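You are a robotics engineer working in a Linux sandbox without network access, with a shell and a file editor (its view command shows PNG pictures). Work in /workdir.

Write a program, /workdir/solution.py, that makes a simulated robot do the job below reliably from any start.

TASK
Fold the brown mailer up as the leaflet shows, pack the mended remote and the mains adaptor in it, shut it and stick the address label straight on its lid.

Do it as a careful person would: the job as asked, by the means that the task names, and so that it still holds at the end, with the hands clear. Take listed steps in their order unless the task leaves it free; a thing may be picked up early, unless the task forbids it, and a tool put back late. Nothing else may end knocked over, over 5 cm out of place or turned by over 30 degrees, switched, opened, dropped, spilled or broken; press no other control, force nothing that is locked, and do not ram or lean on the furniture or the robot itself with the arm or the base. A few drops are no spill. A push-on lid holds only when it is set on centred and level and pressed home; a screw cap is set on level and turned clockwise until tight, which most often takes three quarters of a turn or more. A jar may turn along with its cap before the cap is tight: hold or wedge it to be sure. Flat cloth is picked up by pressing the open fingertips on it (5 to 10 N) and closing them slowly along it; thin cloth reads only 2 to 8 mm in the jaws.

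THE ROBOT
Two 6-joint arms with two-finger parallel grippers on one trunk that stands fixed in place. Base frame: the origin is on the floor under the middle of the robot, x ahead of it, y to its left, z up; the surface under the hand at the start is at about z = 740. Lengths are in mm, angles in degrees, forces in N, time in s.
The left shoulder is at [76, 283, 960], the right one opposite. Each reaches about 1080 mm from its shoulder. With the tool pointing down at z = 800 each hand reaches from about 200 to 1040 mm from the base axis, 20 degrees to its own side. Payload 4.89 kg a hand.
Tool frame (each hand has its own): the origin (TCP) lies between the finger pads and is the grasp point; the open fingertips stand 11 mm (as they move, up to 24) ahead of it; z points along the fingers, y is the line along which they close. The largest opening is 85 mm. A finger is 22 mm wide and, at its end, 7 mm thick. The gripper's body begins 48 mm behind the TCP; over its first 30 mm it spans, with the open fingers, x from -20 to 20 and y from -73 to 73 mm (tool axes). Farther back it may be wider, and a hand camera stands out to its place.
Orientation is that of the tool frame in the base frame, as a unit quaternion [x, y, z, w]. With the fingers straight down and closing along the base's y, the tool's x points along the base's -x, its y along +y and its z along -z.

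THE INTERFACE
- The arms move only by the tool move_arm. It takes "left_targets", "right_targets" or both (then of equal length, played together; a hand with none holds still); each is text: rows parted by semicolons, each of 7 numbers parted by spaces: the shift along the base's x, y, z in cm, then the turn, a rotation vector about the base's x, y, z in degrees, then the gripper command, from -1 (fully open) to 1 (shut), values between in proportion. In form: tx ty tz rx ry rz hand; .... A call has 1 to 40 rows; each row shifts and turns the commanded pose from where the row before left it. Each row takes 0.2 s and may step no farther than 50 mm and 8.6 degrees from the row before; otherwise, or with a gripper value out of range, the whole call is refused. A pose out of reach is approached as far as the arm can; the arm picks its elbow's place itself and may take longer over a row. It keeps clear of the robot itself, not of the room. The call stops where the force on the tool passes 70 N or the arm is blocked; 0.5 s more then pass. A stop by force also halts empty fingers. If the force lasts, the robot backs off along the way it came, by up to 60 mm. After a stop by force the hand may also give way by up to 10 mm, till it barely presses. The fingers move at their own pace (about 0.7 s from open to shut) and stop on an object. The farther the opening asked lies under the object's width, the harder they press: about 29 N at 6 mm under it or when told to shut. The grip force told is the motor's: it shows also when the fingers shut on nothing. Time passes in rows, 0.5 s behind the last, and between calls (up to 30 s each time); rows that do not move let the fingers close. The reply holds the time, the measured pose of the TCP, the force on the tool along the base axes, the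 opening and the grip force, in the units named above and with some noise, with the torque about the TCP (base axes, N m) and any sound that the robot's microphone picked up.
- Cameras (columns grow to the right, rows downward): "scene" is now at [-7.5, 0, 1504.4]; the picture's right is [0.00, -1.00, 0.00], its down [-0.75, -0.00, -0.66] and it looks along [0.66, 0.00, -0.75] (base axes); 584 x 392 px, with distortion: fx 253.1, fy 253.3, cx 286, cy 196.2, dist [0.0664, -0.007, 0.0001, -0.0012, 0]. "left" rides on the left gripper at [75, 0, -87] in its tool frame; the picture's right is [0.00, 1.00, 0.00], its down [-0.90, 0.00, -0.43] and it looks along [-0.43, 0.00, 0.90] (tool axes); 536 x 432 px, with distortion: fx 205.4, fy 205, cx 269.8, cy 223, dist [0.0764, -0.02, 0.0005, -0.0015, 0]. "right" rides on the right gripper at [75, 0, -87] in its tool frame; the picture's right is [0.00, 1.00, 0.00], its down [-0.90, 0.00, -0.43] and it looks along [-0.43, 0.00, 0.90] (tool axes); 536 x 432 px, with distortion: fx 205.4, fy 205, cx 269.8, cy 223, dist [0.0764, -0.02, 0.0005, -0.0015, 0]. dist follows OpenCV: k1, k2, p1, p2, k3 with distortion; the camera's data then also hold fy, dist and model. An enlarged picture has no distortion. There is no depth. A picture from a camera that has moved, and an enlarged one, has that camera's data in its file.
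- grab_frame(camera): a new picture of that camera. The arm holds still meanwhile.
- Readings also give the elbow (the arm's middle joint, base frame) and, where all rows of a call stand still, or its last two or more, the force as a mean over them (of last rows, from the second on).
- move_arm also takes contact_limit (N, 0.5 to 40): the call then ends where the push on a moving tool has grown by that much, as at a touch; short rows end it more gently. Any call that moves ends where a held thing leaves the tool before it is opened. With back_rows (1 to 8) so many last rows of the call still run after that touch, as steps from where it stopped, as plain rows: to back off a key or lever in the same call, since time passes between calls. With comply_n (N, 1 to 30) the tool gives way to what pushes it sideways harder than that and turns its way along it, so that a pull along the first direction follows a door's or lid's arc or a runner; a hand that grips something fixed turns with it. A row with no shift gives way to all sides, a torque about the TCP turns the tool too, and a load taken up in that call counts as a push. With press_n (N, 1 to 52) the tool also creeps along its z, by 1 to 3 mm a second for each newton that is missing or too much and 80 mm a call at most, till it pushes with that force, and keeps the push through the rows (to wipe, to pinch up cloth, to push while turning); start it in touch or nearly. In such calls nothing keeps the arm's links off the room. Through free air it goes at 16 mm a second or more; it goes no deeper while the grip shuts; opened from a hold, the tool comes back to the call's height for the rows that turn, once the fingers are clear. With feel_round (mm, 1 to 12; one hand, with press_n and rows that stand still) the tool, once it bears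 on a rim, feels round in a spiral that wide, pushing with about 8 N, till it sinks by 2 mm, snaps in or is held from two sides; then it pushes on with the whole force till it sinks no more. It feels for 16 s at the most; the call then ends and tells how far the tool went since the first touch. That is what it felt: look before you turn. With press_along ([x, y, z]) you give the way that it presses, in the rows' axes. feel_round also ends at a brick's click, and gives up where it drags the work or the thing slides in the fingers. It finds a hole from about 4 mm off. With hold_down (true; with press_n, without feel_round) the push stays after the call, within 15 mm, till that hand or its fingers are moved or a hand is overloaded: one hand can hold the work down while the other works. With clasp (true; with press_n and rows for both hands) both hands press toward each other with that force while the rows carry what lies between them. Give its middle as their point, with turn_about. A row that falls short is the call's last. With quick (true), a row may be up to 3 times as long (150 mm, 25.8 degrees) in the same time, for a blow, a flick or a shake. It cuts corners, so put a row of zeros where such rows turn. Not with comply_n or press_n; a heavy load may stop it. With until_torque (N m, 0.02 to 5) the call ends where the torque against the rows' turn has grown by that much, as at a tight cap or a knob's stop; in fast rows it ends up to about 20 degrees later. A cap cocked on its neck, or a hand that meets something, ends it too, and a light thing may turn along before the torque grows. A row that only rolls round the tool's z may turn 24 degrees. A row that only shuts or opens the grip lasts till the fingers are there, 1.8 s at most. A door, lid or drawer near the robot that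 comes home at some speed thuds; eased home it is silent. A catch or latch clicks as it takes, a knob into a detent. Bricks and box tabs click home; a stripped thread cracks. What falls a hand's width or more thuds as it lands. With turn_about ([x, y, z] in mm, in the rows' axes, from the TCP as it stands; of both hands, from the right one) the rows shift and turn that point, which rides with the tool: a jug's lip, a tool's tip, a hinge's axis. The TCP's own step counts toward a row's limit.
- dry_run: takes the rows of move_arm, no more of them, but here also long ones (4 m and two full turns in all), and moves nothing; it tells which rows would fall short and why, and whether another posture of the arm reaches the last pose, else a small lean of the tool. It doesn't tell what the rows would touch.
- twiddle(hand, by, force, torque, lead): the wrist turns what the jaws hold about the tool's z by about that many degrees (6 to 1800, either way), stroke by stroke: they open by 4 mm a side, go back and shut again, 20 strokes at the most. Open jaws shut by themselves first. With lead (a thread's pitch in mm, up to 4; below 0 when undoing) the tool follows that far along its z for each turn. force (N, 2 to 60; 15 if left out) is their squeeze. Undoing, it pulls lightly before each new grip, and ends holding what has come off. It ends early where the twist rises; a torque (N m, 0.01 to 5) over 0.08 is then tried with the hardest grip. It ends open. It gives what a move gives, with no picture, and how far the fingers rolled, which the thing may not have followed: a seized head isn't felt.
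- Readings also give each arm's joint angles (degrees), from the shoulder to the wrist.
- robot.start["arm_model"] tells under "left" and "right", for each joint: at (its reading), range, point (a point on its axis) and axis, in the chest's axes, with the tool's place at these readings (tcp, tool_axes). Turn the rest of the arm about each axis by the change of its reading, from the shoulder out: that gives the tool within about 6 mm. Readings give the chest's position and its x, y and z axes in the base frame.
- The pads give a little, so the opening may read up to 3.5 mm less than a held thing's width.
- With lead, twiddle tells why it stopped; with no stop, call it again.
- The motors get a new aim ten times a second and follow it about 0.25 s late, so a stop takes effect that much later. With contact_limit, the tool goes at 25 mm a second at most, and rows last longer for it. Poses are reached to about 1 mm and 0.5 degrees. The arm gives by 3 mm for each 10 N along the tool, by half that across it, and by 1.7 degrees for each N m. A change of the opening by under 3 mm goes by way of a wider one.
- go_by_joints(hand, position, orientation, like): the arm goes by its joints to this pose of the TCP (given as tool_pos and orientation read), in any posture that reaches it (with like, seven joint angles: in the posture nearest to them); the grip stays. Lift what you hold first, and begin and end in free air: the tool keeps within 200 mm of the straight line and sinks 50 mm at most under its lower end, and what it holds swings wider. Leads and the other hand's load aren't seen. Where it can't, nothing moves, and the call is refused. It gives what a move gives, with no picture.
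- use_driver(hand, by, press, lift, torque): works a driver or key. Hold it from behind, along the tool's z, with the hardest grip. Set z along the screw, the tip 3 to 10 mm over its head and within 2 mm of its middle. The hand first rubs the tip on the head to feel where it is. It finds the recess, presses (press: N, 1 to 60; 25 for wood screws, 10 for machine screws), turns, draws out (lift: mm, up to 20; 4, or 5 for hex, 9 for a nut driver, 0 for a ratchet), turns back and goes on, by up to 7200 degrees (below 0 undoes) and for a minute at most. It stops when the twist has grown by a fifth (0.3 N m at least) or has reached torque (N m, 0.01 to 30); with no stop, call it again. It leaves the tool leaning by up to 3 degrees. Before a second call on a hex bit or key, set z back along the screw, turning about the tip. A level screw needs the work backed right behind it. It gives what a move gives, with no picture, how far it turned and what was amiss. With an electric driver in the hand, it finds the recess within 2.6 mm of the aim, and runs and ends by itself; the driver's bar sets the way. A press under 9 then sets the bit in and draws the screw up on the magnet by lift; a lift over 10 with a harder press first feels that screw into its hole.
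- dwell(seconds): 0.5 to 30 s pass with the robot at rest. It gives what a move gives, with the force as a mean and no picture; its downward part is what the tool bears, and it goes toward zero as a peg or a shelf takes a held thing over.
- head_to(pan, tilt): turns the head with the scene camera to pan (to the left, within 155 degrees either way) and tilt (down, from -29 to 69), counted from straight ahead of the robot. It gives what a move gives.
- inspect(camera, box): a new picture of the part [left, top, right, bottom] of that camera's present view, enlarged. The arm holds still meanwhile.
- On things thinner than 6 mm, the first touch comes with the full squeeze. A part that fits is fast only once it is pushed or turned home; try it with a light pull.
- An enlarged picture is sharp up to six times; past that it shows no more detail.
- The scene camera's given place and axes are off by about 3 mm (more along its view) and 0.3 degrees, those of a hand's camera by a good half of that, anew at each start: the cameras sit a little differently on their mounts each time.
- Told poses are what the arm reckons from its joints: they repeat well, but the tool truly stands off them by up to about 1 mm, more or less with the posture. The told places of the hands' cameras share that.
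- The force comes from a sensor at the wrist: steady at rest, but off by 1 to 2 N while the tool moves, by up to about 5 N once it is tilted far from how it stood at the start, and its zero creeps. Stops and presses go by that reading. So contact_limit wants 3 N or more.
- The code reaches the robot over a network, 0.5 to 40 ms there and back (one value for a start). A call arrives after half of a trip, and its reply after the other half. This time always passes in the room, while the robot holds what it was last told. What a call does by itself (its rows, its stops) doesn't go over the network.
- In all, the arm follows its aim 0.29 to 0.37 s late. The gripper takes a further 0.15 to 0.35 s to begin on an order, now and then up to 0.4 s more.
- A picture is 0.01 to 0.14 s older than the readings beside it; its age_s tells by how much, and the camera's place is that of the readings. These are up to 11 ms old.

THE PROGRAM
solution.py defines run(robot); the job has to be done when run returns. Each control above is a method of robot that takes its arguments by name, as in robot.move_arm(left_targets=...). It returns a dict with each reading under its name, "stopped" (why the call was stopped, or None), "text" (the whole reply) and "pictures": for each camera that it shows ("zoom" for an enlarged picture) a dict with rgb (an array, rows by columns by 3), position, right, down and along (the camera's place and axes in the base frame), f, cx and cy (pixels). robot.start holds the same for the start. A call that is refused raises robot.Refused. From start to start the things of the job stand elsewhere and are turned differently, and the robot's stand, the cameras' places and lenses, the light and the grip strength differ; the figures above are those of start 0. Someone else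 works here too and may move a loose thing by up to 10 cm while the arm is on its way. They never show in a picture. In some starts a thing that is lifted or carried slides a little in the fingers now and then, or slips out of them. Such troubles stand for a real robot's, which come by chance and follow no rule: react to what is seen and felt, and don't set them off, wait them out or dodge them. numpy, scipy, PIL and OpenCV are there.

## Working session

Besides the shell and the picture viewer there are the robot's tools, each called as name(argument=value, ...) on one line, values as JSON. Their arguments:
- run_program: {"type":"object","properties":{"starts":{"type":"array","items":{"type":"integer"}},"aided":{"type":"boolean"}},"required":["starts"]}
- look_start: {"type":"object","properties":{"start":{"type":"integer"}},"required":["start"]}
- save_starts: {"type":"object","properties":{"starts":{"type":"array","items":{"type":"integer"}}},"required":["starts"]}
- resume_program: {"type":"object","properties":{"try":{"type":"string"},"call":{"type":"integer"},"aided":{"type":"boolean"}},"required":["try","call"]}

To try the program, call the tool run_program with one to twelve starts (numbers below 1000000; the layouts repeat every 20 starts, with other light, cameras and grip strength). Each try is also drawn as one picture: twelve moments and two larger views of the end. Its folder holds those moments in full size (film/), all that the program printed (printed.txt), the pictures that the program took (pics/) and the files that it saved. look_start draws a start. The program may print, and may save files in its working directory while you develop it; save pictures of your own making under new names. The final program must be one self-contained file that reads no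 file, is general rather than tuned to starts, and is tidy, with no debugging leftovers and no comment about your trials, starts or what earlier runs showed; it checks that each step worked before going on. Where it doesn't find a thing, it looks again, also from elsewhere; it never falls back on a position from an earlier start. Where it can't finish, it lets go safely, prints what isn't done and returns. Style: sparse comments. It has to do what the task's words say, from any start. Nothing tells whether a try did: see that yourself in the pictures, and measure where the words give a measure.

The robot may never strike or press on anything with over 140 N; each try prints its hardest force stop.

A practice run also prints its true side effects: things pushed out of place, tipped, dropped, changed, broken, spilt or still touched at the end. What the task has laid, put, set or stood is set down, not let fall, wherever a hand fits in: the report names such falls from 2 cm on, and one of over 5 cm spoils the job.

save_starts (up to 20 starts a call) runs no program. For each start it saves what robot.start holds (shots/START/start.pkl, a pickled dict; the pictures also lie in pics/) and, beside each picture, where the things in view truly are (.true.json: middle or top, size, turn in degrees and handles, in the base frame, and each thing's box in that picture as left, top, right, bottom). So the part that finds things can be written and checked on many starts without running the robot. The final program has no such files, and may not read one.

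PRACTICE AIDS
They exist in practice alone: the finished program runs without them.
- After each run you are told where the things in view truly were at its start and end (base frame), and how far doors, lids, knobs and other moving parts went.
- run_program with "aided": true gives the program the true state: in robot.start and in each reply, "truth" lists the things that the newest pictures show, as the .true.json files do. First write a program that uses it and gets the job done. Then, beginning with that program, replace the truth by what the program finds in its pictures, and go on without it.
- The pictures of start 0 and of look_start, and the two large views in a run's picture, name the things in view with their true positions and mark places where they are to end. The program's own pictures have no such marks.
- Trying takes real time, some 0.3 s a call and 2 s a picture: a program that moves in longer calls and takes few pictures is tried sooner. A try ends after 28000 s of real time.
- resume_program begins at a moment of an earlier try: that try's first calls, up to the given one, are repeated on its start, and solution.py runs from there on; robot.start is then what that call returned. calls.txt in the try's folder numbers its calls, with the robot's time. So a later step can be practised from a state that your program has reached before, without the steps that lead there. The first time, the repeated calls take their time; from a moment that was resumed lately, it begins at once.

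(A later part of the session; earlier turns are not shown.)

```bash
cd /workdir/dev; cat core.py see.py
```

```text
import itertools
import math
import re

import cv2
import numpy as np
from scipy.spatial.transform import Rotation

HANDS = ('left', 'right')
HAND, SIDE = {-1: 'left', 1: 'right'}, {'left': -1, 'right': 1}
SHOULDER = {'left': np.array([60.0, 420.0, 960.0]), 'right': np.array([60.0, -420.0, 960.0])}
UP = np.array([0.0, 0.0, 1.0])
DOWN = np.diag([-1.0, 1.0, -1.0])


class Slip(Exception):
    """A step went wrong and may be tried again."""


class Trouble(Exception):
    """The job cannot go on."""


def vec(*a):
    return np.array(a, float)


def unit(v):
    return np.asarray(v, float) / np.linalg.norm(v)


def sin(a):
    return np.sin(np.radians(a))


def cos(a):
    return np.cos(np.radians(a))


def wrap(a, period=360.0):
    return (a + period / 2) % period - period / 2


def between(stops, step):
    """The stops, filled in with points no farther apart than step."""
    return np.vstack([stops[:1], *(np.linspace(a, b, 2 + int(math.dist(a, b) / step))[1:] for a, b in zip(stops, stops[1:]))])


def turn(x=0.0, y=0.0, z=0.0):
    return Rotation.from_rotvec([x, y, z], degrees=True).as_matrix()


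def rotvec(R):
    return Rotation.from_matrix(R).as_rotvec(degrees=True)


def attitude(lean_x=0.0, lean_y=0.0, twist=0.0):
    """Tool axes for a hand whose body leans towards +x and +y. At twist 0 its camera is on the -x side."""
    return turn(-lean_y, lean_x) @ turn(z=twist) @ DOWN


def leans(hand, pose):
    """The arguments of attitude that give this pose, with the twist inside the wrist's range."""
    body = -pose.R[:, 2]
    side = math.hypot(body[0], body[1])
    lean = body[:2] / max(side, 1e-9) * math.degrees(math.atan2(side, body[2]))
    middle = math.degrees(heading(hand, pose)[0][0])
    return vec(*lean, middle + wrap(-rotvec(attitude(*lean).T @ pose.R)[2] - middle))


def heading(hand, pose):
    """Which way the plane of the arm points, and how far the wrist is from the shoulder."""
    dx, dy, _ = np.split(pose.p - 242 * pose.R[..., 2] - SHOULDER[hand], 3, -1)
    span = np.maximum(np.hypot(dx, dy), 135)
    return np.arctan2(dy, dx) - SIDE[hand] * np.arcsin(134 / span), span


def tip_reach(gap):
    """How far the fingertips stand ahead of the TCP."""
    return math.sqrt(57.15 ** 2 - (max(gap, 0.0) / 2 - 5.2) ** 2) - 32.9


class Pose:
    def __init__(self, p, R, gap):
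        self.p, self.R, self.gap = np.asarray(p, float), R, gap

    def shifted(self, d):
        return Pose(self.p + d, self.R, self.gap)

    def opened(self, gap):
        return Pose(self.p, self.R, gap)

    def row(self, to):
        grip = np.clip(1 - to.gap / 42.5, -1, 1)
        return ' '.join('%.4f' % v for v in (*(to.p - self.p) / 10, *rotvec(to.R @ self.R.T), grip))


class Frame:
    """A place on the table with a heading."""

    def __init__(self, x, y, z, yaw):
        self.o, self.yaw = vec(x, y, z), yaw
        self.R = vec((cos(yaw), -sin(yaw), 0), (sin(yaw), cos(yaw), 0), UP)

    def at(self, p):
        return self.o + np.asarray(p, float) @ self.R.T

    def local(self, p):
        return (np.asarray(p, float) - self.o) @ self.R

    def pose(self, p, R, gap=0.0, x=0.0, y=0.0, z=0.0):
        """The pose that puts the point (x, y, z), counted from between the fingertips, at p."""
        R = self.R @ R
        return Pose(self.at(p) - R @ vec(x, y, z + tip_reach(gap)), R, gap)

    def carry(self, pose):
        return Pose(self.at(pose.p), self.R @ pose.R, pose.gap)

    def moved(self, u, v, yaw=0.0):
        return Frame(*self.at((u, v, 0)), self.yaw + yaw)

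    def toward(self, other, share):
        return Frame(*self.o + (other.o - self.o) * share, self.yaw + wrap(other.yaw - self.yaw) * share)

    def offset(self, other, lever=200.0, period=360.0):
        return np.linalg.norm(self.o - other.o) + lever * abs(math.radians(wrap(self.yaw - other.yaw, period)))


HERE = Frame(0, 0, 0, 0)


def stack(poses):
    return Pose([pose.p for pose in poses], np.array([pose.R for pose in poses]), max(pose.gap for pose in poses))


HAND_BALLS = vec((0, 45, -60, 24), (0, -45, -60, 24), (0, 0, -70, 30), (0, 0, -112, 40), (0, 0, -150, 42), (0, 0, -195, 44),
                 (0, 0, -242, 48), (0, 0, -268, 44), (82, 0, -98, 25), (50, 0, -105, 22), (-33, 0, -102, 25))


def dot(a, b):
    return (a * b).sum(-1, keepdims=True)


def balls(hand, pose):
    """The hand and its arm as rows of x, y, z, radius, and the room left to the limits of its joints. Takes stacks of poses too."""
    side, base, wrist = SIDE[hand], SHOULDER[hand], pose.p - 242 * pose.R[..., 2]
    pan, span = heading(hand, pose)
    ahead = np.cos(pan) * (1, 0, 0) + np.sin(pan) * (0, 1, 0)
    across = side * np.cross(UP, ahead)
    link = side * np.cross(pose.R[..., 2], across)
    bend = np.sqrt(dot(link, link)) + 1e-9
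    link = link / bend
    knuckle = wrist - 100 * link
    x, z = dot(knuckle - base, ahead), dot(knuckle - base, UP)
    reach = np.hypot(x, z)
    near = np.clip(reach, 40, 816)
    rise = np.arctan2(z, x) + np.arccos((425 ** 2 + near ** 2 - 392 ** 2) / (850 * near))
    elbow = base + 425 * (ahead * np.cos(rise) + UP * np.sin(rise))
    pitch = 90 + np.degrees(np.arccos((near ** 2 - 425 ** 2 - 392 ** 2) / (850 * 392)) - rise + np.arctan2(dot(link, UP), dot(link, ahead)))
    roll = np.degrees(np.arccos(np.clip(-dot(pose.R[..., 0], link), -1, 1)))
    room = np.min([span - 180, reach - 125, 812 - reach, 4 * (271 - pitch), 4 * (172 - roll), 300 * (bend - 0.25)], 0)[..., 0]

    local = np.vstack([[(0, k * (pose.gap / 2 + y), z, r) for k in (-1, 1) for y, z, r in ((3, 9, 14), (12, -20, 20))], HAND_BALLS])
    parts = [(wrist - k * link, 46) for k in (50, 100, 125)] + [(knuckle - k * across, 50) for k in (60, 127)]
    parts += [(p, 46) for p in np.linspace(knuckle - 127 * across, elbow + 7 * across, 7)]
    parts += [(p, 62) for p in np.linspace(elbow + 138 * across, base + 138 * across, 5)]
    centres = np.concatenate([pose.p[..., None, :] + local[:, :3] @ np.swapaxes(pose.R, -1, -2), np.stack([p for p, _ in parts], -2)], -2)
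    return np.concatenate([centres, 0 * centres[..., :1] + vec(*local[:, 3], *[r for _, r in parts])[:, None]], -1), room


def spacing(a, b):
    a, b = a[..., :, None, :], b[..., None, :, :]
    return (np.linalg.norm(a[..., :3] - b[..., :3], axis=-1) - a[..., 3] - b[..., 3]).min((-1, -2))


class Arms:
    def __init__(self, robot):
        self.robot = robot
        self.reply, self.clicks = robot.start, 0
        self.aim = {h: self.pose(h) for h in HANDS}

    def pose(self, hand):
        R = Rotation.from_quat(self.reply[hand + '_orientation']).as_matrix()
        return Pose(self.reply[hand + '_tool_pos'], R, self.gap(hand))

    def gap(self, hand):
        return min(85.0, self.reply[hand + '_finger_gap'])

    def tip(self, hand):
        now = self.pose(hand)
        return now.p + now.R[:, 2] * tip_reach(now.gap)

    def force(self, hand):
        return vec(*self.reply[hand + '_wrist_force'])

    def shapes(self):
        return np.vstack([balls(h, self.pose(h))[0] for h in HANDS])

    def sync(self, hand):
        self.aim[hand] = self.pose(hand).opened(self.aim[hand].gap)

    def spread(self, paths, step):
        poses = {h: [self.aim[h]] for h in paths}
        for i in range(max(map(len, paths.values()))):
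            legs = {h: np.array([(*e.p, *leans(h, e), e.gap) for e in (poses[h][-1], p[min(i, len(p) - 1)])]) for h, p in paths.items()}
            n = math.ceil(max(max(np.linalg.norm((b - a)[:3]) / step, (math.hypot(*(b - a)[3:5]) + abs(b - a)[5]) / min(8.4, 2.5 + step / 2), 1)
                              for a, b in legs.values()) - 1e-6)
            for h, (a, b) in legs.items():
                poses[h] += [Pose(x[:3], attitude(*x[3:6]), x[6]) for x in np.linspace(a, b, n + 1)[1:]]
        return poses

    def _play(self, paths, step, options):
        poses = self.spread(paths, step)
        for k in range(0, max(map(len, poses.values())) - 1, 40):
            targets = {h + '_targets': ';'.join(map(Pose.row, p[k:k + 40], p[k + 1:])) for h, p in poses.items()}
            self.reply = self.robot.move_arm(**targets, **options)
            self.clicks += self.reply.get('heard', '').count('click')
            stopped = self.reply['stopped']
            if stopped:
                row = re.search(r'row (\d+)', stopped)
                done = k + (int(row.group(1)) if row else 1)
                for h, p in poses.items():
                    self.aim[h] = self.pose(h).opened(p[done].gap)
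                return stopped, {h: p[done:] for h, p in poses.items()}
        self.aim.update({h: p[-1] for h, p in poses.items()})
        return None, None

    def move(self, paths, step=40.0, **options):
        """Plays lists of poses, one list a hand, in step with each other. Returns why it stopped, if it did."""
        paths = {h: p if isinstance(p, list) else [p] for h, p in paths.items()}
        for _ in range(4):
            stopped, paths = self._play(paths, step, options)
            if not stopped or 'left the tool' not in stopped:
                break
        if stopped and 'passed its limit' in stopped:
            raise Slip('a hand ran into something')
        return stopped

    def settle(self, hand, goal, step=40.0):
        """Feels its way through free air to a pose and takes out what error is left."""
        if self.move({hand: goal}, step, contact_limit=7):
            raise Slip('something is in the way of the %s hand' % hand)
        if np.linalg.norm(self.pose(hand).p - goal.p) > 0.9:
            self.sync(hand)
            self.move({hand: goal})

    def touch(self, hand, goal, limit=4.0):
        return self.move({hand: goal}, 2.0, contact_limit=limit) is not None

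    def push(self, hand, along, newtons, path=None, step=5.0, **options):
        """Keeps a force along a direction, at rest or through a path."""
        stopped = self.move({hand: path or [self.aim[hand]] * 7}, step, press_n=newtons,
                            press_along=[float(v) for v in along], **options)
        now = self.pose(hand)
        give = 0.15 * (along + now.R[:, 2] * (now.R[:, 2] @ along))
        self.aim[hand] = Pose(now.p + give * newtons, self.aim[hand].R, self.aim[hand].gap)
        return stopped

    def grip(self, hand, gap):
        self.aim[hand] = self.aim[hand].opened(gap)
        self.move({hand: [self.aim[hand]] * 2})

    def wait(self, seconds):
        self.reply = self.robot.dwell(seconds=seconds)
        self.clicks += self.reply.get('heard', '').count('click')


TABLE_Z, TABLE_DEPTH = 740.0, 560.0
BRIGHT, WARM, YELLOW = np.eye(3)
CARD = BRIGHT + 4 * YELLOW


class View:
    """A picture as maps of brightness, warmth and yellowness; NaN where the arms are in the way."""

    def __init__(self, picture, arms, camera='scene', mount=np.zeros(6)):
        self.told = vec(*picture['position']), vec(picture['right'], picture['down'], picture['along'])
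        self.camera = camera
        self.remount(mount)
        self.focal = vec(picture['f'], picture.get('fy', picture['f']))
        self.middle = vec(picture['cx'], picture['cy'])
        self.lens = vec(*picture.get('dist', (0, 0, 0, 0, 0)))
        r, g, b = np.log(picture['rgb'].astype(np.float32) + 4).transpose(2, 0, 1)
        self.maps = np.dstack([g, cv2.GaussianBlur(r - b, (0, 0), 0.7), cv2.GaussianBlur(2 * g - r - b, (0, 0), 0.9)])
        flat = (np.dstack(np.meshgrid(*map(np.arange, g.shape[::-1]))) - self.middle) / self.focal
        flat = cv2.undistortPoints(flat.reshape(-1, 1, 2), np.eye(3), self.lens).reshape(flat.shape)
        rays = np.dstack([flat, np.ones(g.shape)]) @ self.axes
        rays /= np.linalg.norm(rays, axis=-1, keepdims=True)
        for *centre, radius in arms:
            off = centre - self.eye
            if off @ off > 70 ** 2:
                self.maps[rays @ off > math.sqrt(max(0, off @ off - (radius * 1.1 + 6) ** 2))] = np.nan

    def remount(self, mount):
        """Corrects the told place by a shift and a turn in the camera's own axes."""
        eye, axes = self.told
        self.mount, self.eye, self.axes = mount, eye + mount[:3] @ axes, turn(*mount[3:]).T @ axes

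    def pixels(self, points):
        d = (points - self.eye) @ self.axes.T
        flat = d[..., :2] / np.maximum(d[..., 2:], 1.0)
        x, y = np.moveaxis(flat * np.minimum(1, 1.75 / (np.linalg.norm(flat, axis=-1, keepdims=True) + 1e-9)), -1, 0)
        k1, k2, p1, p2, k3 = self.lens
        r = x * x + y * y
        s = 1 + r * (k1 + r * (k2 + r * k3))
        return np.stack([x * s + 2 * p1 * x * y + p2 * (r + 2 * x * x),
                         y * s + 2 * p2 * x * y + p1 * (r + 2 * y * y)], -1) * self.focal + self.middle

    def sample(self, pixels):
        return cv2.remap(self.maps, pixels.astype(np.float32), None, cv2.INTER_LINEAR, borderValue=(np.nan,) * 3)

    def read(self, points):
        """The maps at a 2D array of points."""
        return self.sample(self.pixels(points))

    def onto(self, points, z):
        """Where the lines of sight through the points meet a level plane."""
        rays = points - self.eye
        return self.eye + rays * ((z - self.eye[2]) / np.minimum(rays[..., 2:], -1.0))


class Chart:
    """A grid of square cells on the table."""

    def __init__(self, frame, low, high, cell):
        self.frame, self.low, self.cell = frame, vec(*low), cell
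        self.u, self.v = np.meshgrid(np.arange(low[0], high[0], cell), np.arange(low[1], high[1], cell))

    def points(self, height=0.0):
        return self.frame.at(np.dstack([self.u, self.v, self.u * 0 + height]))

    def cells(self, points):
        return (self.frame.local(points)[..., :2] - self.low) / self.cell

    def fill(self, polygons, grow=0.0):
        mask = np.zeros(self.u.shape, np.uint8)
        for polygon in polygons:
            cv2.fillPoly(mask, [np.round(self.cells(polygon) * 16).astype(np.int32)], 1, shift=4)
        return self.distance(mask) <= grow if grow else mask > 0

    def distance(self, mask):
        return cv2.distanceTransform((mask == 0).astype(np.uint8), cv2.DIST_L2, 5) * self.cell

    def pick(self, grid, points):
        at = np.round(self.cells(points)).astype(int)
        return grid[np.clip(at[..., 1], 0, grid.shape[0] - 1), np.clip(at[..., 0], 0, grid.shape[1] - 1)]


def find_table(views):
    """The table's front left corner, from the corner that its warm wood makes with the cold wall behind it."""
    chart = Chart(Frame(550, 0, TABLE_Z, 0), (-900, -900), (900, 900), 4.0)
    warmth = [view.read(chart.points()) @ WARM for view in views]
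    middle = (chart.u.shape[0] - 1) / 2

    def best(yaw):
        spin = cv2.getRotationMatrix2D((middle, middle), yaw, 1)
        score = 0
        for w in warmth:
            w = cv2.warpAffine(w, spin, w.shape, borderValue=np.nan)
            back, end = (np.clip(np.nan_to_num(np.roll(w, k, axis) - np.roll(w, -k, axis)) - 0.3, 0, None) for k, axis in ((3, 0), (-3, 1)))
            score = score + np.sqrt(np.maximum(cv2.blur(back, (110, 1), anchor=(0, 0)) * cv2.blur(end, (1, 60), anchor=(0, 59)), 0))
        _, top, _, at = cv2.minMaxLoc(score)
        return top, yaw, (vec(*at) - middle) * chart.cell

    rough = max(map(best, np.arange(-180.0, 0.0, 2.0)), key=lambda found: found[0])[1]
    score, yaw, corner = max(map(best, rough + np.arange(-2, 2.1, 0.5)), key=lambda found: found[0])
    if score < 0.08:
        return None
    return Frame(*Frame(*chart.frame.o - (2, 2, 0), yaw).at((corner[0], corner[1] - TABLE_DEPTH, 0))[:2], TABLE_Z, yaw)
```

```bash
cd /workdir/dev; cat find.py plan.py
```

```text
def rectangle(width, length, height=0.0, v=0.0):
    return vec((-1, -1, 0), (1, -1, 0), (1, 1, 0), (-1, 1, 0)) * (width / 2, length / 2, 0) + (0, v, height)


def block(width, length, height, v=0.0):
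    foot, top = rectangle(width, length, 0, v), rectangle(width, length, height, v)
    return [vec(foot[k - 1], foot[k], top[k], top[k - 1]) for k in range(4)] + [top]


def beads(polygon, step):
    """Points along a polygon's sides, the way each side runs, and its number."""
    found = []
    for k, (a, b) in enumerate(zip(polygon, np.roll(polygon, -1, 0))):
        n = max(1, round(np.linalg.norm(b - a) / step))
        found += [(a + (b - a) * (i + 0.5) / n, unit(b - a), k) for i in range(n)]
    return [np.array(column) for column in zip(*found)]


def search(views, chart, feature, points, normals, groups, yaws):
    """The place on the chart where the feature falls off across an outline, in its weakest group of points too."""
    slopes = []
    for view in views:
        slope = np.dstack(np.gradient(view.read(chart.points(points[:, 2].mean())) @ feature)[::-1])
        slopes.append(slope / np.sqrt(dot(slope, slope) + 0.08 ** 2))
    slope = np.nansum(slopes, 0) / np.maximum(np.isfinite(slopes).sum(0), 1)
    slope = cv2.GaussianBlur(slope.astype(np.float32), (0, 0), 1.0)
    half = int(np.linalg.norm(points[:, :2], axis=1).max() / chart.cell) + 2
    best = -np.inf, None
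    for yaw in yaws:
        cells = np.round(points @ turn(z=-yaw) / chart.cell).astype(int) + half
        scores = []
        for group in np.unique(groups):
            kernel, mine = np.zeros((2 * half + 1, 2 * half + 1, 2), np.float32), groups == group
            np.add.at(kernel, (cells[mine, 1], cells[mine, 0]), -(normals[mine] @ turn(z=-yaw))[:, :2] / mine.sum())
            scores.append(sum(cv2.filter2D(slope[..., k], -1, kernel[..., k], borderType=cv2.BORDER_CONSTANT) for k in (0, 1)))
        _, score, _, (i, j) = cv2.minMaxLoc(0.7 * np.min(scores, 0) + 0.3 * np.mean(scores, 0))
        if score > best[0]:
            best = score, Frame(*chart.frame.at((chart.u[j, i], chart.v[j, i], 0)), chart.frame.yaw + yaw)
    return best


def rim(view, frame, faces, chosen):
    """Points on the visible edges of the chosen faces, their outward direction in the picture, and the face of each."""
    painted = np.full(2 * np.array(view.maps.shape[:2]), len(faces), np.uint8)
    lows = vec(*[face[:, 2].min() for face in faces], -np.inf)
    for k in sorted(range(len(faces)), key=lambda k: (k in chosen and lows[k] > 10, faces[k][:, 2].max())):
        outline = np.vstack([np.linspace(a, b, 5) for a, b in zip(faces[k], np.roll(faces[k], -1, 0))])
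        cv2.fillPoly(painted, [np.round(view.pixels(frame.at(outline)) * 32).astype(np.int32)], k, shift=4)
    found = []
    for k in chosen:
        points, along, _ = beads(faces[k], 6.0)
        at = view.pixels(frame.at(points))
        along = view.pixels(frame.at(points + along)) - at
        normals = along[:, ::-1] * (1, -1) / np.sqrt(dot(along, along) + 1e-9)
        normals *= np.sign(dot(normals, at - view.pixels(frame.at(faces[k].mean(0)))))
        inner, outer = (cv2.remap(painted, ((at + normals * d) * 2)[None].astype(np.float32), None, cv2.INTER_NEAREST, borderValue=len(faces))[0]
                        for d in (-1.2, 3.0))
        keep = np.isin(inner, chosen) & ~np.isin(outer, chosen) & (lows[outer] < lows[k] - 30)
        found.append((points[keep], normals[keep], np.full(keep.sum(), k)))
    return [np.concatenate(column) for column in zip(*found)]


def edges(view, points, normals, feature, reach):
    """For the points in sight: how many mm off the feature's steepest fall lies, and how that depends on the point."""
    at = view.pixels(points)
    change = np.hstack([dot(view.pixels(points + move) - at, normals) for move in np.eye(3)])
    scale = np.hypot(change[:, 0], change[:, 1]) + 1e-9
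    step = np.clip(reach * scale / 8, 0.3, None)
    ticks = np.arange(-12, 13)
    profile = view.sample(at[:, None] + normals[:, None] * (step[:, None] * ticks)[..., None]) @ feature
    fall = profile[:, :-6] - profile[:, 6:] + 2 * (profile[:, 2:-4] - profile[:, 4:-2])
    seen = np.isfinite(fall).all(1) & (scale > 0.1)
    fall = np.nan_to_num(fall)
    top = np.argmax(fall[:, 1:-1] * (1 - 0.4 * (ticks[4:-4] / 8) ** 2), 1) + 1
    a, b, c = (fall[np.arange(len(top)), top + k] for k in (-1, 0, 1))
    off = (top - 9 + np.clip((c - a) / (2 * (2 * b - a - c) + 1e-6), -0.5, 0.5)) * step / scale
    return seen, off, change / scale[:, None], b, scale


class Fit:
    """Shifts and turns a frame till the edges of the chosen faces lie on edges in the pictures.
    With learn, the cameras' mounts are fitted too."""

    def __init__(self, views, frame, faces, chosen, feature, reaches=(12, 7, 4, 3), learn=False):
        self.frame, self.found, self.faces = frame, np.zeros(0, bool), np.zeros(0, int)
        for reach in reaches:
            rows = [row for view in views for row in self.measure(view, faces, chosen, feature, reach, learn)]
            if not rows:
                break
            off, change, steep, scale, self.faces = (np.concatenate(column) for column in zip(*rows))
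            mounts = [next((v.mount for v in views if v.camera == hand), np.zeros(6)) * learn for hand in HANDS]
            prior = np.diag(vec(0.3, 0.3, 0.3, 3, *2 * [0.2, 0.2, 0.2, 20, 20, 20]))
            trust = np.clip(steep / 0.25 - 0.4, 0, 1) * np.minimum(scale, 1.0) ** 2
            move = np.zeros(16)
            for width in reach * vec(1, 0.6, 0.4, 0.3, 0.3):
                weighted = change.T * trust / (1 + ((off - change @ move) / width) ** 2) ** 2
                move = np.linalg.solve(weighted @ change + prior, weighted @ off - prior @ vec(0, 0, 0, 0, *mounts[0], *mounts[1]))
            self.frame = Frame(*self.frame.o + (move[0], move[1], 0), self.frame.yaw + math.degrees(move[2] / 100))
            self.found = (steep > 0.15) & (np.abs(off - change @ move) < 1.5 + 1 / scale)
            for view in views if learn else ():
                view.remount(view.mount + move[4:].reshape(2, 6)[HANDS.index(view.camera)])

    def measure(self, view, faces, chosen, feature, reach, learn):
        points, normals, names = rim(view, self.frame, faces, chosen)
        if len(points):
            points = self.frame.at(points)
            seen, off, slope, steep, scale = edges(view, points, normals, feature, reach)
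            camera = -np.hstack([slope @ view.axes.T, np.radians(np.cross(points - view.eye, slope) @ view.axes.T)]) * learn
            change = np.hstack([slope[:, :2], np.cross(points - self.frame.o, slope)[:, 2:] / 100, 1 / scale[:, None],
                                *(camera * (view.camera == hand) for hand in HANDS)])
            yield off[seen], change[seen], steep[seen], scale[seen], names[seen]

    def share(self, faces=None, least=12):
        """How much of the edges in sight was found; NaN where too little is in sight."""
        found = self.found if faces is None else self.found[np.isin(self.faces, faces)]
        return found.mean() if len(found) >= least else np.nan


PANELS = {'base': (None, None, rectangle(201.8, 118)[:, :2]),
          'front': ('base', (0, -1, 59), vec((-97.5, -59), (-97.5, -124), (97.5, -124), (97.5, -59))),
          'back': ('base', (0, 1, 59), vec((-97.5, 59), (97.5, 59), (97.5, 124), (-97.5, 124))),
          'lid': ('back', (0, 1, 124), rectangle(178.6, 114.5, v=181.25)[:, :2]),
          'flap': ('lid', (0, 1, 238.5), vec((-85, 238.5), (85, 238.5), (85, 275), (78.5, 290), (63, 296.5), (-63, 296.5), (-78.5, 290), (-85, 275)))}
for s in (-1, 1):
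    PANELS['wing', s] = 'lid', (s, 0, 89.3), vec((89.3, 126), (100, 128), (110, 133), (125, 146), (145, 174), (145, 211), (89.3, 231)) * (s, 1)
    PANELS['wall', s] = 'base', (s, 0, 100.9), vec((100.9, -60.3), (165.8, -60.3), (165.8, 60.3), (100.9, 60.3)) * (s, 1)
    PANELS['top', s] = ('wall', s), (s, 0, 165.8), vec((164.3, -59), (174.1, -59), (174.1, 59), (164.3, 59)) * (s, 1)
    PANELS['inner', s] = ('top', s), (s, 0, 172.6), vec((172.6, -56), (236, -53), (236, 53), (172.6, 56)) * (s, 1)
    for e in (-1, 1):
        PANELS['ear', s, e] = ('front', 'back')[e > 0], (s, 0, 97.4), vec((97.4, 62), (148, 62), (151.7, 66), (151.7, 106), (126.5, 120), (97.4, 122)) * (s, e)
NAMES = list(PANELS)


def mailer_faces(angles):
    """The upper sides of the mailer's panels, with its creases bent by these angles."""
    faces = []
    for name, (_, _, outline) in PANELS.items():
        face = np.column_stack([outline, np.zeros(len(outline))])
        while name != 'base':
            parent, (u, v, far), _ = PANELS[name]
            out = vec(u, v, 0)
            face = (face - out * far) @ turn(*np.cross(out, UP) * angles.get(name, 0)).T + out * far
            name = parent
        faces.append(face + UP * 3)
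    return faces


def find_mailer(views, table, angles, last):
    """Looks for the mailer's outline as the first view would show it at its last place."""
    chart = Chart(HERE, (-400, -400), (400, 400), 2.0)
    card = chart.fill([last.local(views[0].onto(last.at(face), TABLE_Z)) for face in mailer_faces(angles)], 2)
    card = cv2.GaussianBlur(cv2.erode(np.float32(card), np.ones((3, 3))), (0, 0), 1.5)
    j, i = max(cv2.findContours(np.uint8(card > 0.5), cv2.RETR_EXTERNAL, cv2.CHAIN_APPROX_NONE)[0], key=len)[::3, 0].T[::-1]
    normals = -np.column_stack([*(slope[j, i] for slope in np.gradient(card)[::-1]), 0 * i])
    points = np.column_stack([chart.u[j, i], chart.v[j, i], 0 * i])
    yaws = last.yaw - table.yaw + np.arange(-45, 46, 2.5) if angles else np.arange(0, 360, 2.5)
    return search(views, Chart(table, (-120, -120), (900, 620), 5.0), CARD, points, normals / np.sqrt(dot(normals, normals)), 0 * i, yaws)


def find_block(views, table, size, feature, period=180):
    points, along, sides = beads(rectangle(*size), 4.0)
    inner = (np.abs(points[:, :2]) < vec(*size[:2]) / 2 - 6).any(1)
    chart = Chart(table, (-20, -60), (900, TABLE_DEPTH + 10), 4.0)
    return search(views, chart, feature, points[inner], np.cross(along, UP)[inner], sides[inner], np.arange(0, period, 4.0))


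def is_sure(name, angles):
    """Whether a panel's place is known well enough to fit: it lies flat, or a locked side holds it."""
    locked = [angles.get(('wall', s)) == 90 for s in (-1, 1)]
    if all(locked) and (name in ('front', 'back') or name == 'lid' and angles['lid'] == 90):
        return True
    while name != 'base':
        if angles.get(name, 0) and not (name[0] in ('wall', 'top', 'inner') and locked[name[1] > 0]):
            return False
        name = PANELS[name][0]
    return True


def fit_item(views, guess, name):
    return Fit(views, guess, block(*ITEMS[name]), range(5), -WARM, (10, 7, 5, 4, 3))


def find_label(views, table):
    """The white square, turned so that its feeder lies behind it."""
    _, square = find_block(views, table, (92, 92, LABEL[0, 2]), BRIGHT, 90)
    behind = Chart(HERE, (-50, 55), (51, 91), 5.0).points(LABEL[0, 2])

    def warmth(place):
        values = vec(*[view.read(place.at(behind)) @ WARM for view in views])
        return np.nanmean(values) if np.isfinite(values).any() else np.inf

    fit = Fit(views, min((square.moved(0, 0, a) for a in (0, 90, 180, 270)), key=warmth), [LABEL], [0], BRIGHT, (6, 4, 3))
    return fit.frame if fit.share() > 0.75 else None


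ITEMS = {'remote': (42, 152, 16), 'adaptor': (43, 83, 23)}
LABEL, FEEDER = rectangle(92, 92, 75.2), (120, 118, 75, 36.7)
CAMERA = {-1: 0.0, 0: 90.0, 1: 180.0}


def stance(u, v, w, lean_u, lean_v, twist, gap=0.0):
    return HERE.pose((u, v, w), attitude(lean_u, lean_v, twist), gap)


def hull(points):
    corners = cv2.convexHull(np.vstack(points)[:, :2].astype(np.float32))[:, 0]
    return np.column_stack([corners, np.zeros(len(corners))])


class Stage:
    """A part of the job: the creases that it leaves bent, where it needs table under it, and the hands' outermost poses."""

    def __init__(self, name, angles, spots, pins, works, sides=(1,)):
        self.name, self.angles = name, angles
        self.spots = vec(*[(u * s, v, 0) for u, v in spots for s in sides], *rectangle(230, 160))
        flip = lambda s, u, v, w, lean_u, lean_v, twist, gap=0: stance(u * s, v, w, lean_u * s, lean_v, 90 + (twist - 90) * s, gap)
        self.pairs = [{HAND[-s]: flip(s, *pin), HAND[s]: flip(s, *work)} for s in sides for pin in pins for work in works]


def side_stage(s):
    works = [(142, -62, 35, 0, -5, -8, 55), (142, 62, 35, 0, 5, 188, 55), (58, -40, 35, 0, -5, 150), (58, 40, 35, 0, 5, 30),
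             (254, 0, 0, -2, 0, 180), (195, 0, 52, 20, 0, 180), (218, 0, 40, 45, 0, 90, 52), (110, 24, 27, 0, -42, 90, 17),
             (110, 24, 20, -16, -42, 90, 17)]
    angles = {('ear', s, -1): 88, ('ear', s, 1): 88, ('wall', s): 90, ('top', s): 90, ('inner', s): 90}
    return Stage(HAND[s] + ' side', angles, [(258, 0)], [(-30, 0, 7, -22, 0, 0)], works, (s,))


STAGES = [Stage('wings', {('wing', -1): 92, ('wing', 1): 92}, [(168, 192)], [(-15, 192, 7, -20, 0, 0)],
                [(164, 192, 0, -2, 0, 180), (150, 192, 0, 8, 0, 180)], (-1, 1)),
          Stage('tuck flap', {'flap': 53}, [(0, 319)], [(0, 315, 0, -22, -2, 90)], [(0, 145, 3, 22, 0, 90)]),
          Stage('back wall', {'back': 82, 'lid': -57}, [(0, 240)], [(-25, -15, 7, -15, -25, 90)],
                [(89, 172, 10, 0, 22, 90, 40), (89, 122, 50, 0, -60, 90), (89, 70, 114, 0, -58, 90), (89, 23, 68, 0, -26, 90)]),
          Stage('front wall', {'front': 85}, [(0, -75)], [(22, -143, 0, -15, 2, 90), (-35, -20, 20, -20, -12, 90)], [(38, 20, 7, 22, 0, 180)]),
          side_stage(1), side_stage(-1),
          Stage('lid', {'back': 90, 'front': 88, 'lid': 90, 'flap': 90}, [], [(-107, -10, 67, -15, 0, 0)],
                [(89, 116, 130, 0, 20, 90, 40), (89, 0, 160, 0, -57, 90), (25, 60, 180, 0, 15, 180, 85), (25, 0, 70, 0, 15, 180, 48),
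                 (56, -30, 78, 0, -55, 0), (56, -5, 128, 0, -55, 0)])]


def angles_before(number):
    return {name: angle for stage in STAGES[:number] for name, angle in stage.angles.items()}


def footprint(number, spots=True):
    return hull(mailer_faces(angles_before(number)) + [STAGES[number].spots] * spots)


class Site:
    """The table, what stands on it, and what room that leaves."""

    def __init__(self, table):
        self.table, self.label, self.items = table, None, {}
        self.chart = Chart(table, (-300, -300), (1100, 640), 4.0)
        self.top = (self.chart.u > 4) & (self.chart.v > 4) & (self.chart.v < TABLE_DEPTH - 8)
        self.inside = self.chart.distance(~self.top)
        self.tall = self.clutter = np.full(self.top.shape, 999.0)

    def map(self, views):
        """Charts what is neither wood, card nor a known thing. Large things count as tall."""
        known = [frame.at(face) for name, frame in self.items.items() for face in block(*ITEMS[name])]
        known += [self.label.at(face) for face in block(*FEEDER) + [LABEL]]
        cold = np.zeros(self.top.shape, np.uint8)
        for view in views:
            warmth = view.read(self.chart.points()) @ WARM
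            hidden = self.chart.fill([view.onto(face, TABLE_Z) for face in known], 18)
            cold |= (warmth < np.nanmedian(warmth[self.top]) - 0.25) & ~hidden & (self.inside > 16)
        cold = cv2.morphologyEx(cold, cv2.MORPH_OPEN, np.ones((2, 2)))
        cv2.drawContours(cold, cv2.findContours(cold, cv2.RETR_EXTERNAL, cv2.CHAIN_APPROX_SIMPLE)[0], -1, 1, -1)
        large = cv2.morphologyEx(cold, cv2.MORPH_OPEN, np.ones((21, 21)))
        self.tall = np.minimum(self.chart.distance(np.maximum.accumulate(cold & (self.chart.distance(large) < 25))), 999)
        self.clutter = np.minimum(self.chart.distance(cold), self.tall)

    def to_feeder(self, points):
        if self.label is None:
            return np.full(points.shape[:-1], 999.0)
        return np.linalg.norm(np.maximum(np.abs(self.label.local(points) - (0, 25, 0)) - (60, 71, 76), 0), axis=-1)

    def room(self, hand, pose, feeder=True):
        """The arm's shape, and the least room that it has to its limits, to the robot and to the fixed things."""
        shape, room = balls(hand, pose)
        centres, radius = shape[..., :-6, :3], shape[..., :-6, 3]
        x, y, z = np.moveaxis(centres, -1, 0)
        _, deep, high = np.moveaxis(self.table.local(centres), -1, 0)
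        gaps = [np.hypot(np.maximum(x - 145, 0), np.maximum(z - 910, 0)), np.hypot(x + 20, y) - 80,
                TABLE_DEPTH + np.where(high + radius > 270, -15, 18) - deep, np.where(np.arange(x.shape[-1]) > 5, high, 999),
                np.hypot(self.chart.pick(self.tall, centres), np.maximum(high - 285, 0))] + [self.to_feeder(centres)] * feeder
        return shape, np.minimum(room, (np.min(gaps, 0) - radius).min(-1))

    def room_both(self, poses):
        """The hands themselves are left out of the room between the arms: their poses see to that."""
        (a, left), (b, right) = (self.room(hand, poses[hand]) for hand in HANDS)
        return np.min([left, right, spacing(a[..., 15:, :], b), spacing(a, b[..., 15:, :])], 0)

    def room_flat(self, outline):
        """The room between a flat outline and the fixed things."""
        wall = TABLE_DEPTH + 18 - self.table.local(outline)[..., 1]
        return np.min([wall, self.chart.pick(self.clutter, outline), self.to_feeder(outline)], 0).min(-1)

    def margins(self, number, places):
        """How well each of the places suits a stage, in mm of room."""
        origins, turns = np.array([place.o for place in places]), np.array([place.R for place in places])
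        put = lambda points: origins[:, None] + points @ turns.transpose(0, 2, 1)
        along, deep, _ = np.moveaxis(self.table.local(put(STAGES[number].spots)), -1, 0)
        least = np.minimum(np.min([along, deep, TABLE_DEPTH - deep], 0).min(-1) + 15, self.room_flat(put(beads(footprint(number, False), 20)[0])) - 4)
        for pair in STAGES[number].pairs:
            good = least > -10
            poses = {h: Pose(origins[good] + turns[good] @ p.p, turns[good] @ p.R, p.gap) for h, p in pair.items()}
            least[good] = np.min([least[good], self.room_both(poses), *(self.room(h, p.shifted(UP * 70))[1] + 8 for h, p in poses.items())], 0)
        return least

    def crowding(self, number, places):
        """For each place, how many of the items lie in the mailer's way."""
        outline = footprint(number)[:, :2].astype(np.float32)
        rims = [frame.at(beads(rectangle(*ITEMS[name][:2]), 30)[0]) for name, frame in self.items.items()]
        return vec(*[sum(any(cv2.pointPolygonTest(outline, p, True) > -6 for p in place.local(points)[:, :2]) for points in rims) for place in places])

    def way(self, number, start, goal):
        """Places from start to goal, with the shift ahead of the turn or behind it if the fixed things call for that."""
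        swing, shares = wrap(goal.yaw - start.yaw), np.linspace(0, 1, 3 + int(start.offset(goal, 300) / 25))
        ways = [[Frame(*start.o + (goal.o - start.o) * min(1, t * max(1, lead)), start.yaw + swing * min(1, t * max(1, 1 / lead))) for t in shares]
                for lead in (1, 2, 0.5, 5, 0.2)]
        outline = beads(footprint(number, False), 20)[0]
        return max(ways, key=lambda places: min(15, *(self.room_flat(place.at(outline)) for place in places[1:])))

    def chain(self, number, start):
        """Places for the stages from this one on, as few as will do: a list of (stages, way there)."""
        places = [self.table.moved(*p) for p in itertools.product(range(140, 480, 20), range(80, 400, 15), range(-60, 61, 10))]
        margins = np.array([self.margins(k, places) for k in range(number, len(STAGES))])
        chain = []
        while len(margins):
            least = np.minimum.accumulate(margins)
            count = max(1, int((least.max(1) >= 13).sum()))
            score = np.minimum(least[count - 1], 35) - 0.03 * vec(*[start.offset(place) for place in places]) + 10 * (least[count - 1] >= 13)
            best = np.argsort(-score)[:30]
            goal = places[best[np.argmax(score[best] - 4 * self.crowding(number, [places[k] for k in best]))]]
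            chain.append((range(number, number + count), self.way(number, start, goal)))
            number, start, margins = number + count, goal, margins[count:]
        return chain

    def swept(self, chain):
        moving = [place.at(footprint(stages[0], False)) for stages, places in chain for place in places]
        return self.chart.fill(moving + [places[-1].at(footprint(number)) for stages, places in chain for number in stages])

    def lies_in(self, name, zone):
        return self.chart.pick(self.chart.distance(zone), self.items[name].at(beads(rectangle(*ITEMS[name][:2]), 10)[0])).min() < 8

    def spots(self, name, zone):
        """Free places for an item and the fingers beside it, the best first."""
        others = self.chart.fill([frame.at(rectangle(*ITEMS[other][:2])) for other, frame in self.items.items() if other != name], 22)
        free = np.min([self.chart.distance(zone | others), self.inside + 8, self.clutter, self.to_feeder(self.chart.points()) - 15], 0)
        outline = np.vstack([beads(rectangle(*ITEMS[name][:2]), 20)[0], rectangle(66, 22)])
        places = [self.table.moved(*p) for p in itertools.product(range(30, 800, 15), range(30, 530, 15), range(0, 180, 15))]
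        room = self.chart.pick(free, np.array([place.at(outline) for place in places])).min(1)
        score = np.minimum(room, 32) - 0.015 * vec(*[self.items[name].offset(place, 40, 180) for place in places])
        return [places[k] for k in np.argsort(-score) if room[k] > 10]
```

```bash
cd /workdir/dev; cat work.py
```

```text
GIVE = 0.25


class Grip:
    """A hand's hold on an item, across its width, with the tool pitched along its length."""

    def __init__(self, hand, name, pitch):
        self.hand, self.name, self.pitch, self.width = hand, name, pitch, ITEMS[name][0]

    def pose(self, R, underside=(0, 0, 0)):
        height = {'remote': 5.0, 'adaptor': 12.0}[self.name] + 0.15 * abs(self.pitch)
        return HERE.pose(underside - R[:, 2] * height, R @ turn(y=self.pitch), self.width)


class Worker:
    """Finds the things, gets the hands about, and shifts things on the table."""

    def __init__(self, robot):
        self.robot, self.arms = robot, Arms(robot)
        self.mounts = {hand: np.zeros(6) for hand in HANDS}
        self.site = self.box = self.holder = self.load = None
        self.angles, self.tabs = {}, {-1: 0, 1: 0}

    def look(self, hands=HANDS):
        self.arms.wait(0.5)
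        return [View(self.robot.grab_frame(camera=h)['pictures'][h], self.arms.shapes(), h, self.mounts[h]) for h in hands]

    def lookout(self, hand, place, height, twist=90.0):
        toward = unit(place.local(SHOULDER[hand])[:2])
        poses = [place.pose((0, 0, 0), attitude(*toward * lean, twist), z=height) for lean in range(0, 43, 6)]
        return poses[np.argmax(np.minimum(self.site.room(hand, stack(poses))[1], 20))]

    def look_over(self, point, apart, height, twists=(90.0, 90.0)):
        """Pictures from both hands, one on each side of a point on the table."""
        middle = Frame(*point[:2], TABLE_Z, self.site.table.yaw)
        pairs = [{h: self.lookout(h, middle.moved(SIDE[h] * (apart / 2 + wide), 0), height, twist) for h, twist in zip(HANDS, twists)}
                 for wide in (0, 30, 60, 90, 120)]
        self.travel(max(pairs, key=lambda pair: min(self.site.room_both(pair), 15)))
        return self.look()

    def fit_mailer(self, views, guess, **options):
        sure = [k for k, name in enumerate(NAMES) if is_sure(name, self.angles)]
        return Fit(views, guess, mailer_faces(self.angles), sure, CARD, **options)

    def spot_item(self, views, name):
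        width, length, height = ITEMS[name]
        _, guess = find_block(views, self.site.table, (width, length, 0.6 * height), -WARM)
        fit = fit_item(views, guess, name)
        return fit.frame if fit.share() > 0.6 else None

    def survey(self):
        table = find_table([View(self.robot.start['pictures']['scene'], self.arms.shapes())])
        for pan in (-30, 20, -55):
            if table is None:
                self.robot.head_to(pan=pan, tilt=45)
                table = find_table([View(self.robot.grab_frame(camera='scene')['pictures']['scene'], self.arms.shapes())])
        if table is None:
            raise Trouble('the table was not found')
        self.site = site = Site(table)
        for along, deep in ((410, 215), (340, 150), (470, 290)):
            self.rise(HANDS, 320)
            views = self.look_over(table.at((along, deep, 0)), 420, 380) + self.look_over(table.at((along - 20, deep, 0)), 260, 380, (0, 180))
            mailer = self.fit_mailer(views, find_mailer(views, table, {}, table.moved(0, 0))[1], learn=True)
            if not mailer.share() > 0.75:
                continue
            self.box, self.mounts = mailer.frame, {view.camera: view.mount for view in views}
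            self.site = site = Site(find_table(views) or table)
            site.label, site.items = find_label(views, table), {name: self.spot_item(views, name) for name in ITEMS}
            if site.label and all(site.items.values()):
                return site.map(views)
            site.items = {}
        raise Trouble('the mailer, the remote, the adaptor and the label were not all found')

    def overview(self):
        """Finds the mailer afresh from above, and returns the pictures."""
        for shift in ((0, 0, 0), (60, -70, 0), (-60, 70, 0)):
            views = self.look_over(self.box.at((0, 40, 0)) + self.site.table.R @ shift, 260, 300)
            fit = self.fit_mailer(views, self.box)
            if not fit.share() > 0.75:
                fit = self.fit_mailer(views, find_mailer(views, self.site.table, self.angles, self.box)[1])
            if fit.share() > 0.7:
                self.box = fit.frame
                return views
        raise Trouble('the mailer was not found again')

    def fix(self, hands=HANDS):
        """Corrects the mailer's place from where the hands are."""
        fit = self.fit_mailer(self.look(hands), self.box, reaches=(7, 4, 3))
        if fit.share() < 0.5 or fit.frame.offset(self.box, 100) > 14:
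            raise Slip('the mailer is not where it was')
        if fit.share() >= 0.5:
            self.box = fit.frame

    def seek(self, name):
        """Finds an item afresh, first where it was last."""
        last, table = self.site.items[name], self.site.table
        for point in (last.o, table.at((250, 200, 0)), table.at((300, 380, 0)), table.at((550, 200, 0))):
            found = self.spot_item(self.look_over(point, 260, 330), name)
            if found:
                self.site.items[name] = found
                return found
        raise Trouble('the %s was not found again' % name)

    def safe(self):
        return max(90.0, 25 + max(face[:, 2].max() for face in mailer_faces(self.angles)))

    def over(self, pose, height):
        tip = pose.p[2] + pose.R[2, 2] * tip_reach(pose.gap)
        return pose.shifted(UP * max(0.0, TABLE_Z + height - tip))

    def rise(self, hands, height):
        arms = self.arms
        if self.holder and self.holder[0] in hands:
            self.let_up()
        paths = {h: self.over(arms.aim[h], height) for h in hands}
        paths = {h: pose for h, pose in paths.items() if pose.p[2] > arms.aim[h].p[2] + 1}
        if paths:
            arms.move(paths)
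        for h in paths:
            arms.sync(h)

    def aside(self, hand, other):
        """A resting pose, clear of the other hand's pose."""
        outward = -SIDE[hand]
        poses = [Frame(*SHOULDER[hand][:2], TABLE_Z, outward * a).pose((380, 0, 320), attitude()) for a in range(0, 61, 12)]
        shapes, room = self.site.room(hand, stack(poses))
        return poses[np.argmax(2 * np.minimum(room, 25) + np.minimum(spacing(shapes, balls(HAND[outward], other)[0]), 170) / 4)]

    def alone(self, hand, pose):
        other = HAND[-SIDE[hand]]
        return {hand: pose, other: self.aside(other, pose)}

    def room_along(self, paths):
        poses = self.arms.spread({h: paths.get(h, [self.arms.aim[h]]) for h in HANDS}, 30.0)
        (a, left), (b, right) = (self.site.room(h, stack(poses[h])) for h in HANDS)
        return np.min([left, right, spacing(a, b)], 0)

    def travel(self, goals, height=None):
        """Brings the hands over their goals, above the things on the table and past each other."""
        arms, height = self.arms, height or self.safe()
        self.rise(goals, height)
        goals = {h: self.over(goal, height) for h, goal in goals.items()}
        ways = {}
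        for h, goal in goals.items():
            now, rest = arms.aim[h], self.aside(h, arms.aim[HAND[-SIDE[h]]]).opened(goal.gap)
            ways[h] = [[goal]], [[goal, goal], [now, goal], [rest, goal], [self.over(now, 320), self.over(goal, 320)]]
        routes = [dict(zip(goals, paths)) for k in (0, 1) for paths in itertools.product(*(ways[h][k] for h in goals))]
        routes = [{h: path + [goals[h]] * (path[-1] is not goals[h]) for h, path in route.items()} for route in routes]
        best = -np.inf, None
        for route in routes:
            room = self.room_along(route)
            lack = room.min() - min(15, room[0] - 3, room[-1] - 3)
            best = max(best, (lack, route), key=lambda pair: pair[0])
            if lack >= 0:
                break
        if best[0] < -25:
            raise Trouble('the hands have no way past each other')
        if arms.move(best[1]):
            raise Slip('a hand was stopped on its way')

    def hold(self, hand, pose, newtons, brace=(0, 0)):
        """Pins the card down with a fingertip, braced against the push to come."""
        arms = self.arms
        arms.settle(hand, pose.shifted(UP * 8), 10)
        zero = arms.force(hand)
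        arms.move({hand: pose.shifted(-UP * 1.5)}, 5)
        self.holder = hand, arms.tip(hand)
        self.bear(hand, UP * newtons - self.box.R @ vec(*brace, 0), (0.7, 1), zero)
        if (arms.force(hand) - zero)[2] < newtons / 3:
            raise Slip('the finger found no card to hold')
        arms.push(hand, -UP, newtons, [arms.aim[hand]] * 3, hold_down=True)
        self.follow()

    def bear(self, hand, force, shares, zero):
        """Leans on what the hand touches till it is pushed back with this force."""
        arms = self.arms
        for share in shares:
            miss = force * share - (arms.force(hand) - zero)
            arms.move({hand: arms.aim[hand].shifted(-miss * GIVE * (1, 1, 1.3))}, 3)

    def let_up(self):
        hand, self.holder = self.holder[0], None
        self.arms.move({hand: self.arms.aim[hand].shifted(UP * 22)}, 6)
        self.arms.sync(hand)

    def follow(self):
        """The card moves with the finger that holds it down."""
        hand, was = self.holder
        now = self.arms.tip(hand)
        self.box.o[:2] += (now - was)[:2]
        self.holder = hand, now

    def pinch(self, hand, what):
        self.arms.grip(hand, 0)
        if not 1.5 < self.arms.gap(hand) < 8:
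            raise Slip('the fingers missed the ' + what)

    def let_go(self, hand, gap, back):
        self.arms.grip(hand, gap)
        self.arms.move({hand: self.arms.aim[hand].shifted(-self.arms.aim[hand].R[:, 2] * back)}, 15)

    def drag(self, places):
        """Takes the mailer through the places, or as far as the hands can in one go."""
        arms, site, upright = self.arms, self.site, 'front' in self.angles
        if upright:
            grips = [{h: stance(0, -62.5, 42, 0, -3, twist, 30)} for h in HANDS for twist in (0, 180)]
        else:
            twist = 90 + wrap(site.table.yaw - places[len(places) // 2].yaw)
            spots = vec((-133, 0), (133, 0), (-204, 0), (204, 0), (0, -91), *[(0, 181)] * ('back' not in self.angles))
            grips = [{'left': stance(*a, 3, *unit(a - b) * lean, twist), 'right': stance(*b, 3, *unit(b - a) * lean, twist)}
                     for a, b in itertools.permutations(spots, 2) if np.linalg.norm(a - b) > 220 for lean in (0, 15)]

        def merit(grip):
            poses = {h: stack([place.carry(pose) for place in places]) for h, pose in grip.items()}
            rooms = [site.room(h, pose)[1] for h, pose in poses.items()]
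            rooms += [site.chart.pick(site.inside, pose.p + 24 * pose.R[..., 2]) - 8 for pose in poses.values() if not upright]
            room = np.minimum.accumulate(np.min(rooms + [site.room_both(poses)] if len(poses) > 1 else rooms, 0))
            return int((room > 3).sum()), room[room > 3].min(initial=60)

        grip = max(grips, key=merit)
        places = places[1:min(merit(grip)[0], 99 if upright else 10)]
        if not places:
            raise Trouble('the mailer is out of reach')
        goals = {h: self.box.carry(pose) for h, pose in grip.items()}
        self.travel(self.alone(*goals.popitem()) if upright else goals)
        self.fix(list(grip))
        zero = {}
        for h, pose in grip.items():
            arms.settle(h, self.box.carry(pose).shifted(UP * 8 * (not upright)), 10)
            zero[h] = arms.force(h)[2]
            if upright:
                self.pinch(h, 'front wall')
        sink = {h: 0.0 for h in grip}
        for place in [self.box] * 3 * (not upright) + places:
            arms.move({h: place.carry(pose).shifted(-UP * sink[h]).opened(0) for h, pose in grip.items()}, 8)
            sink = {h: sink[h] + (12 + zero[h] - arms.force(h)[2]) * GIVE * (not upright) for h in grip}
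        self.box = self.box.toward(places[-1], 1 if upright else 0.72)
        for h in grip if upright else ():
            self.let_go(h, 24, 45)
        self.overview()

    def grasps(self, grip, places):
        """For each place, the room at the better way round to grasp an item there, and that grasp."""
        ways = [[place.carry(grip.pose(attitude(0, 0, twist))) for place in places] for twist in (90, 270)]
        rooms = np.array([np.min([self.site.room(grip.hand, stack(way).shifted(UP * up))[1] for up in (0, 120)], 0) for way in ways])
        return rooms.max(0), [ways[k][i] for i, k in enumerate(rooms.argmax(0))]

    def grips(self, name):
        """The ways in which an item can be taken where it lies."""
        grips = [Grip(hand, name, pitch) for pitch in (0, 18, -18) for hand in HANDS]
        grips = [self.load] if self.load else [grip for grip in grips if self.grasps(grip, [self.site.items[name]])[0][0] > 0]
        if not grips:
            raise Trouble('the %s is out of reach' % name)
        return grips

    def pick(self, grip):
        arms, hand, name = self.arms, grip.hand, grip.name
        ready = lambda: self.grasps(grip, [self.site.items[name]])[1][0].opened(grip.width + 24)
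        self.travel(self.alone(hand, ready()))
        for height in (None, 50):
            if height:
                arms.settle(hand, self.over(ready(), height), 20)
            fit = fit_item(self.look([hand]), self.site.items[name], name)
            if fit.share() < 0.5:
                self.seek(name)
                raise Slip('the %s is not where it was' % name)
            self.site.items[name] = fit.frame
        arms.settle(hand, self.over(ready(), 40))
        arms.settle(hand, ready(), 8)
        arms.grip(hand, 0)
        if abs(arms.gap(hand) - grip.width) > 5:
            raise Slip('the fingers missed the ' + name)
        self.load = grip
        arms.move({hand: arms.aim[hand].shifted(UP * 30)}, 8)
        self.check_load()

    def check_load(self):
        grip = self.load
        if self.arms.gap(grip.hand) < grip.width - 8:
            self.load = None
            self.seek(grip.name)
            raise Slip('the %s slipped out' % grip.name)

    def set_down(self, goal, play):
        """Lowers the load till it touches, and lets it go."""
        arms, grip, goal = self.arms, self.load, goal.opened(0)
        arms.settle(grip.hand, goal.shifted(UP * 20), 10)
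        self.check_load()
        arms.touch(grip.hand, goal.shifted(-UP), 5)
        self.load = None
        self.let_go(grip.hand, grip.width + play, 85)

    def park(self, name, zone):
        """Sets an item down out of the mailer's way."""
        spots, options = self.site.spots(name, zone), []
        for grip in self.grips(name) if spots else ():
            rooms, poses = self.grasps(grip, spots)
            options += [(k + 20 * abs(grip.pitch), grip, spots[k], poses[k].opened(0)) for k in np.flatnonzero(rooms > 12)[:1]]
        if not options:
            raise Trouble('there is no place to put the %s aside' % name)
        _, grip, spot, goal = min(options, key=lambda option: option[0])
        if not self.load:
            self.pick(grip)
        self.travel(self.alone(grip.hand, goal), self.safe() + 10)
        self.check_load()
        self.set_down(goal, 20)
        self.site.items[name] = spot

    def make_room(self, number):
        """Moves the items and the mailer as far as a stage needs it."""
        site = self.site
        if number and site.margins(number, [self.box])[0] >= 4:
            chain = [([number], [self.box])]
        else:
            chain = site.chain(number, self.box)
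        zone = site.swept(chain)
        for name in sorted(site.items, key=lambda name: not self.load or name != self.load.name):
            if site.lies_in(name, zone) or self.load:
                self.park(name, zone)
        stages, (*_, goal) = chain[0]
        for _ in range(8):
            off = self.box.offset(goal)
            if off < 12 or off < 30 and min(site.margins(k, [self.box])[0] for k in stages) > 10:
                return
            self.drag(site.way(number, self.box, self.box.toward(goal, 1 if 'front' in self.angles else 1 + min(0.35, 15 / off))))
        if site.margins(number, [self.box])[0] < 0:
            raise Trouble('the mailer could not be brought within reach')

    def withdraw(self):
        """Lets go of the card and takes the hands up."""
        for hand in HANDS:
            if not self.holder or self.holder[0] != hand:
                self.arms.sync(hand)
                if 0.3 < self.arms.gap(hand) < 25 and self.arms.aim[hand].gap < 1:
                    self.let_go(hand, 25, 40)
        self.rise(HANDS, self.safe())
```

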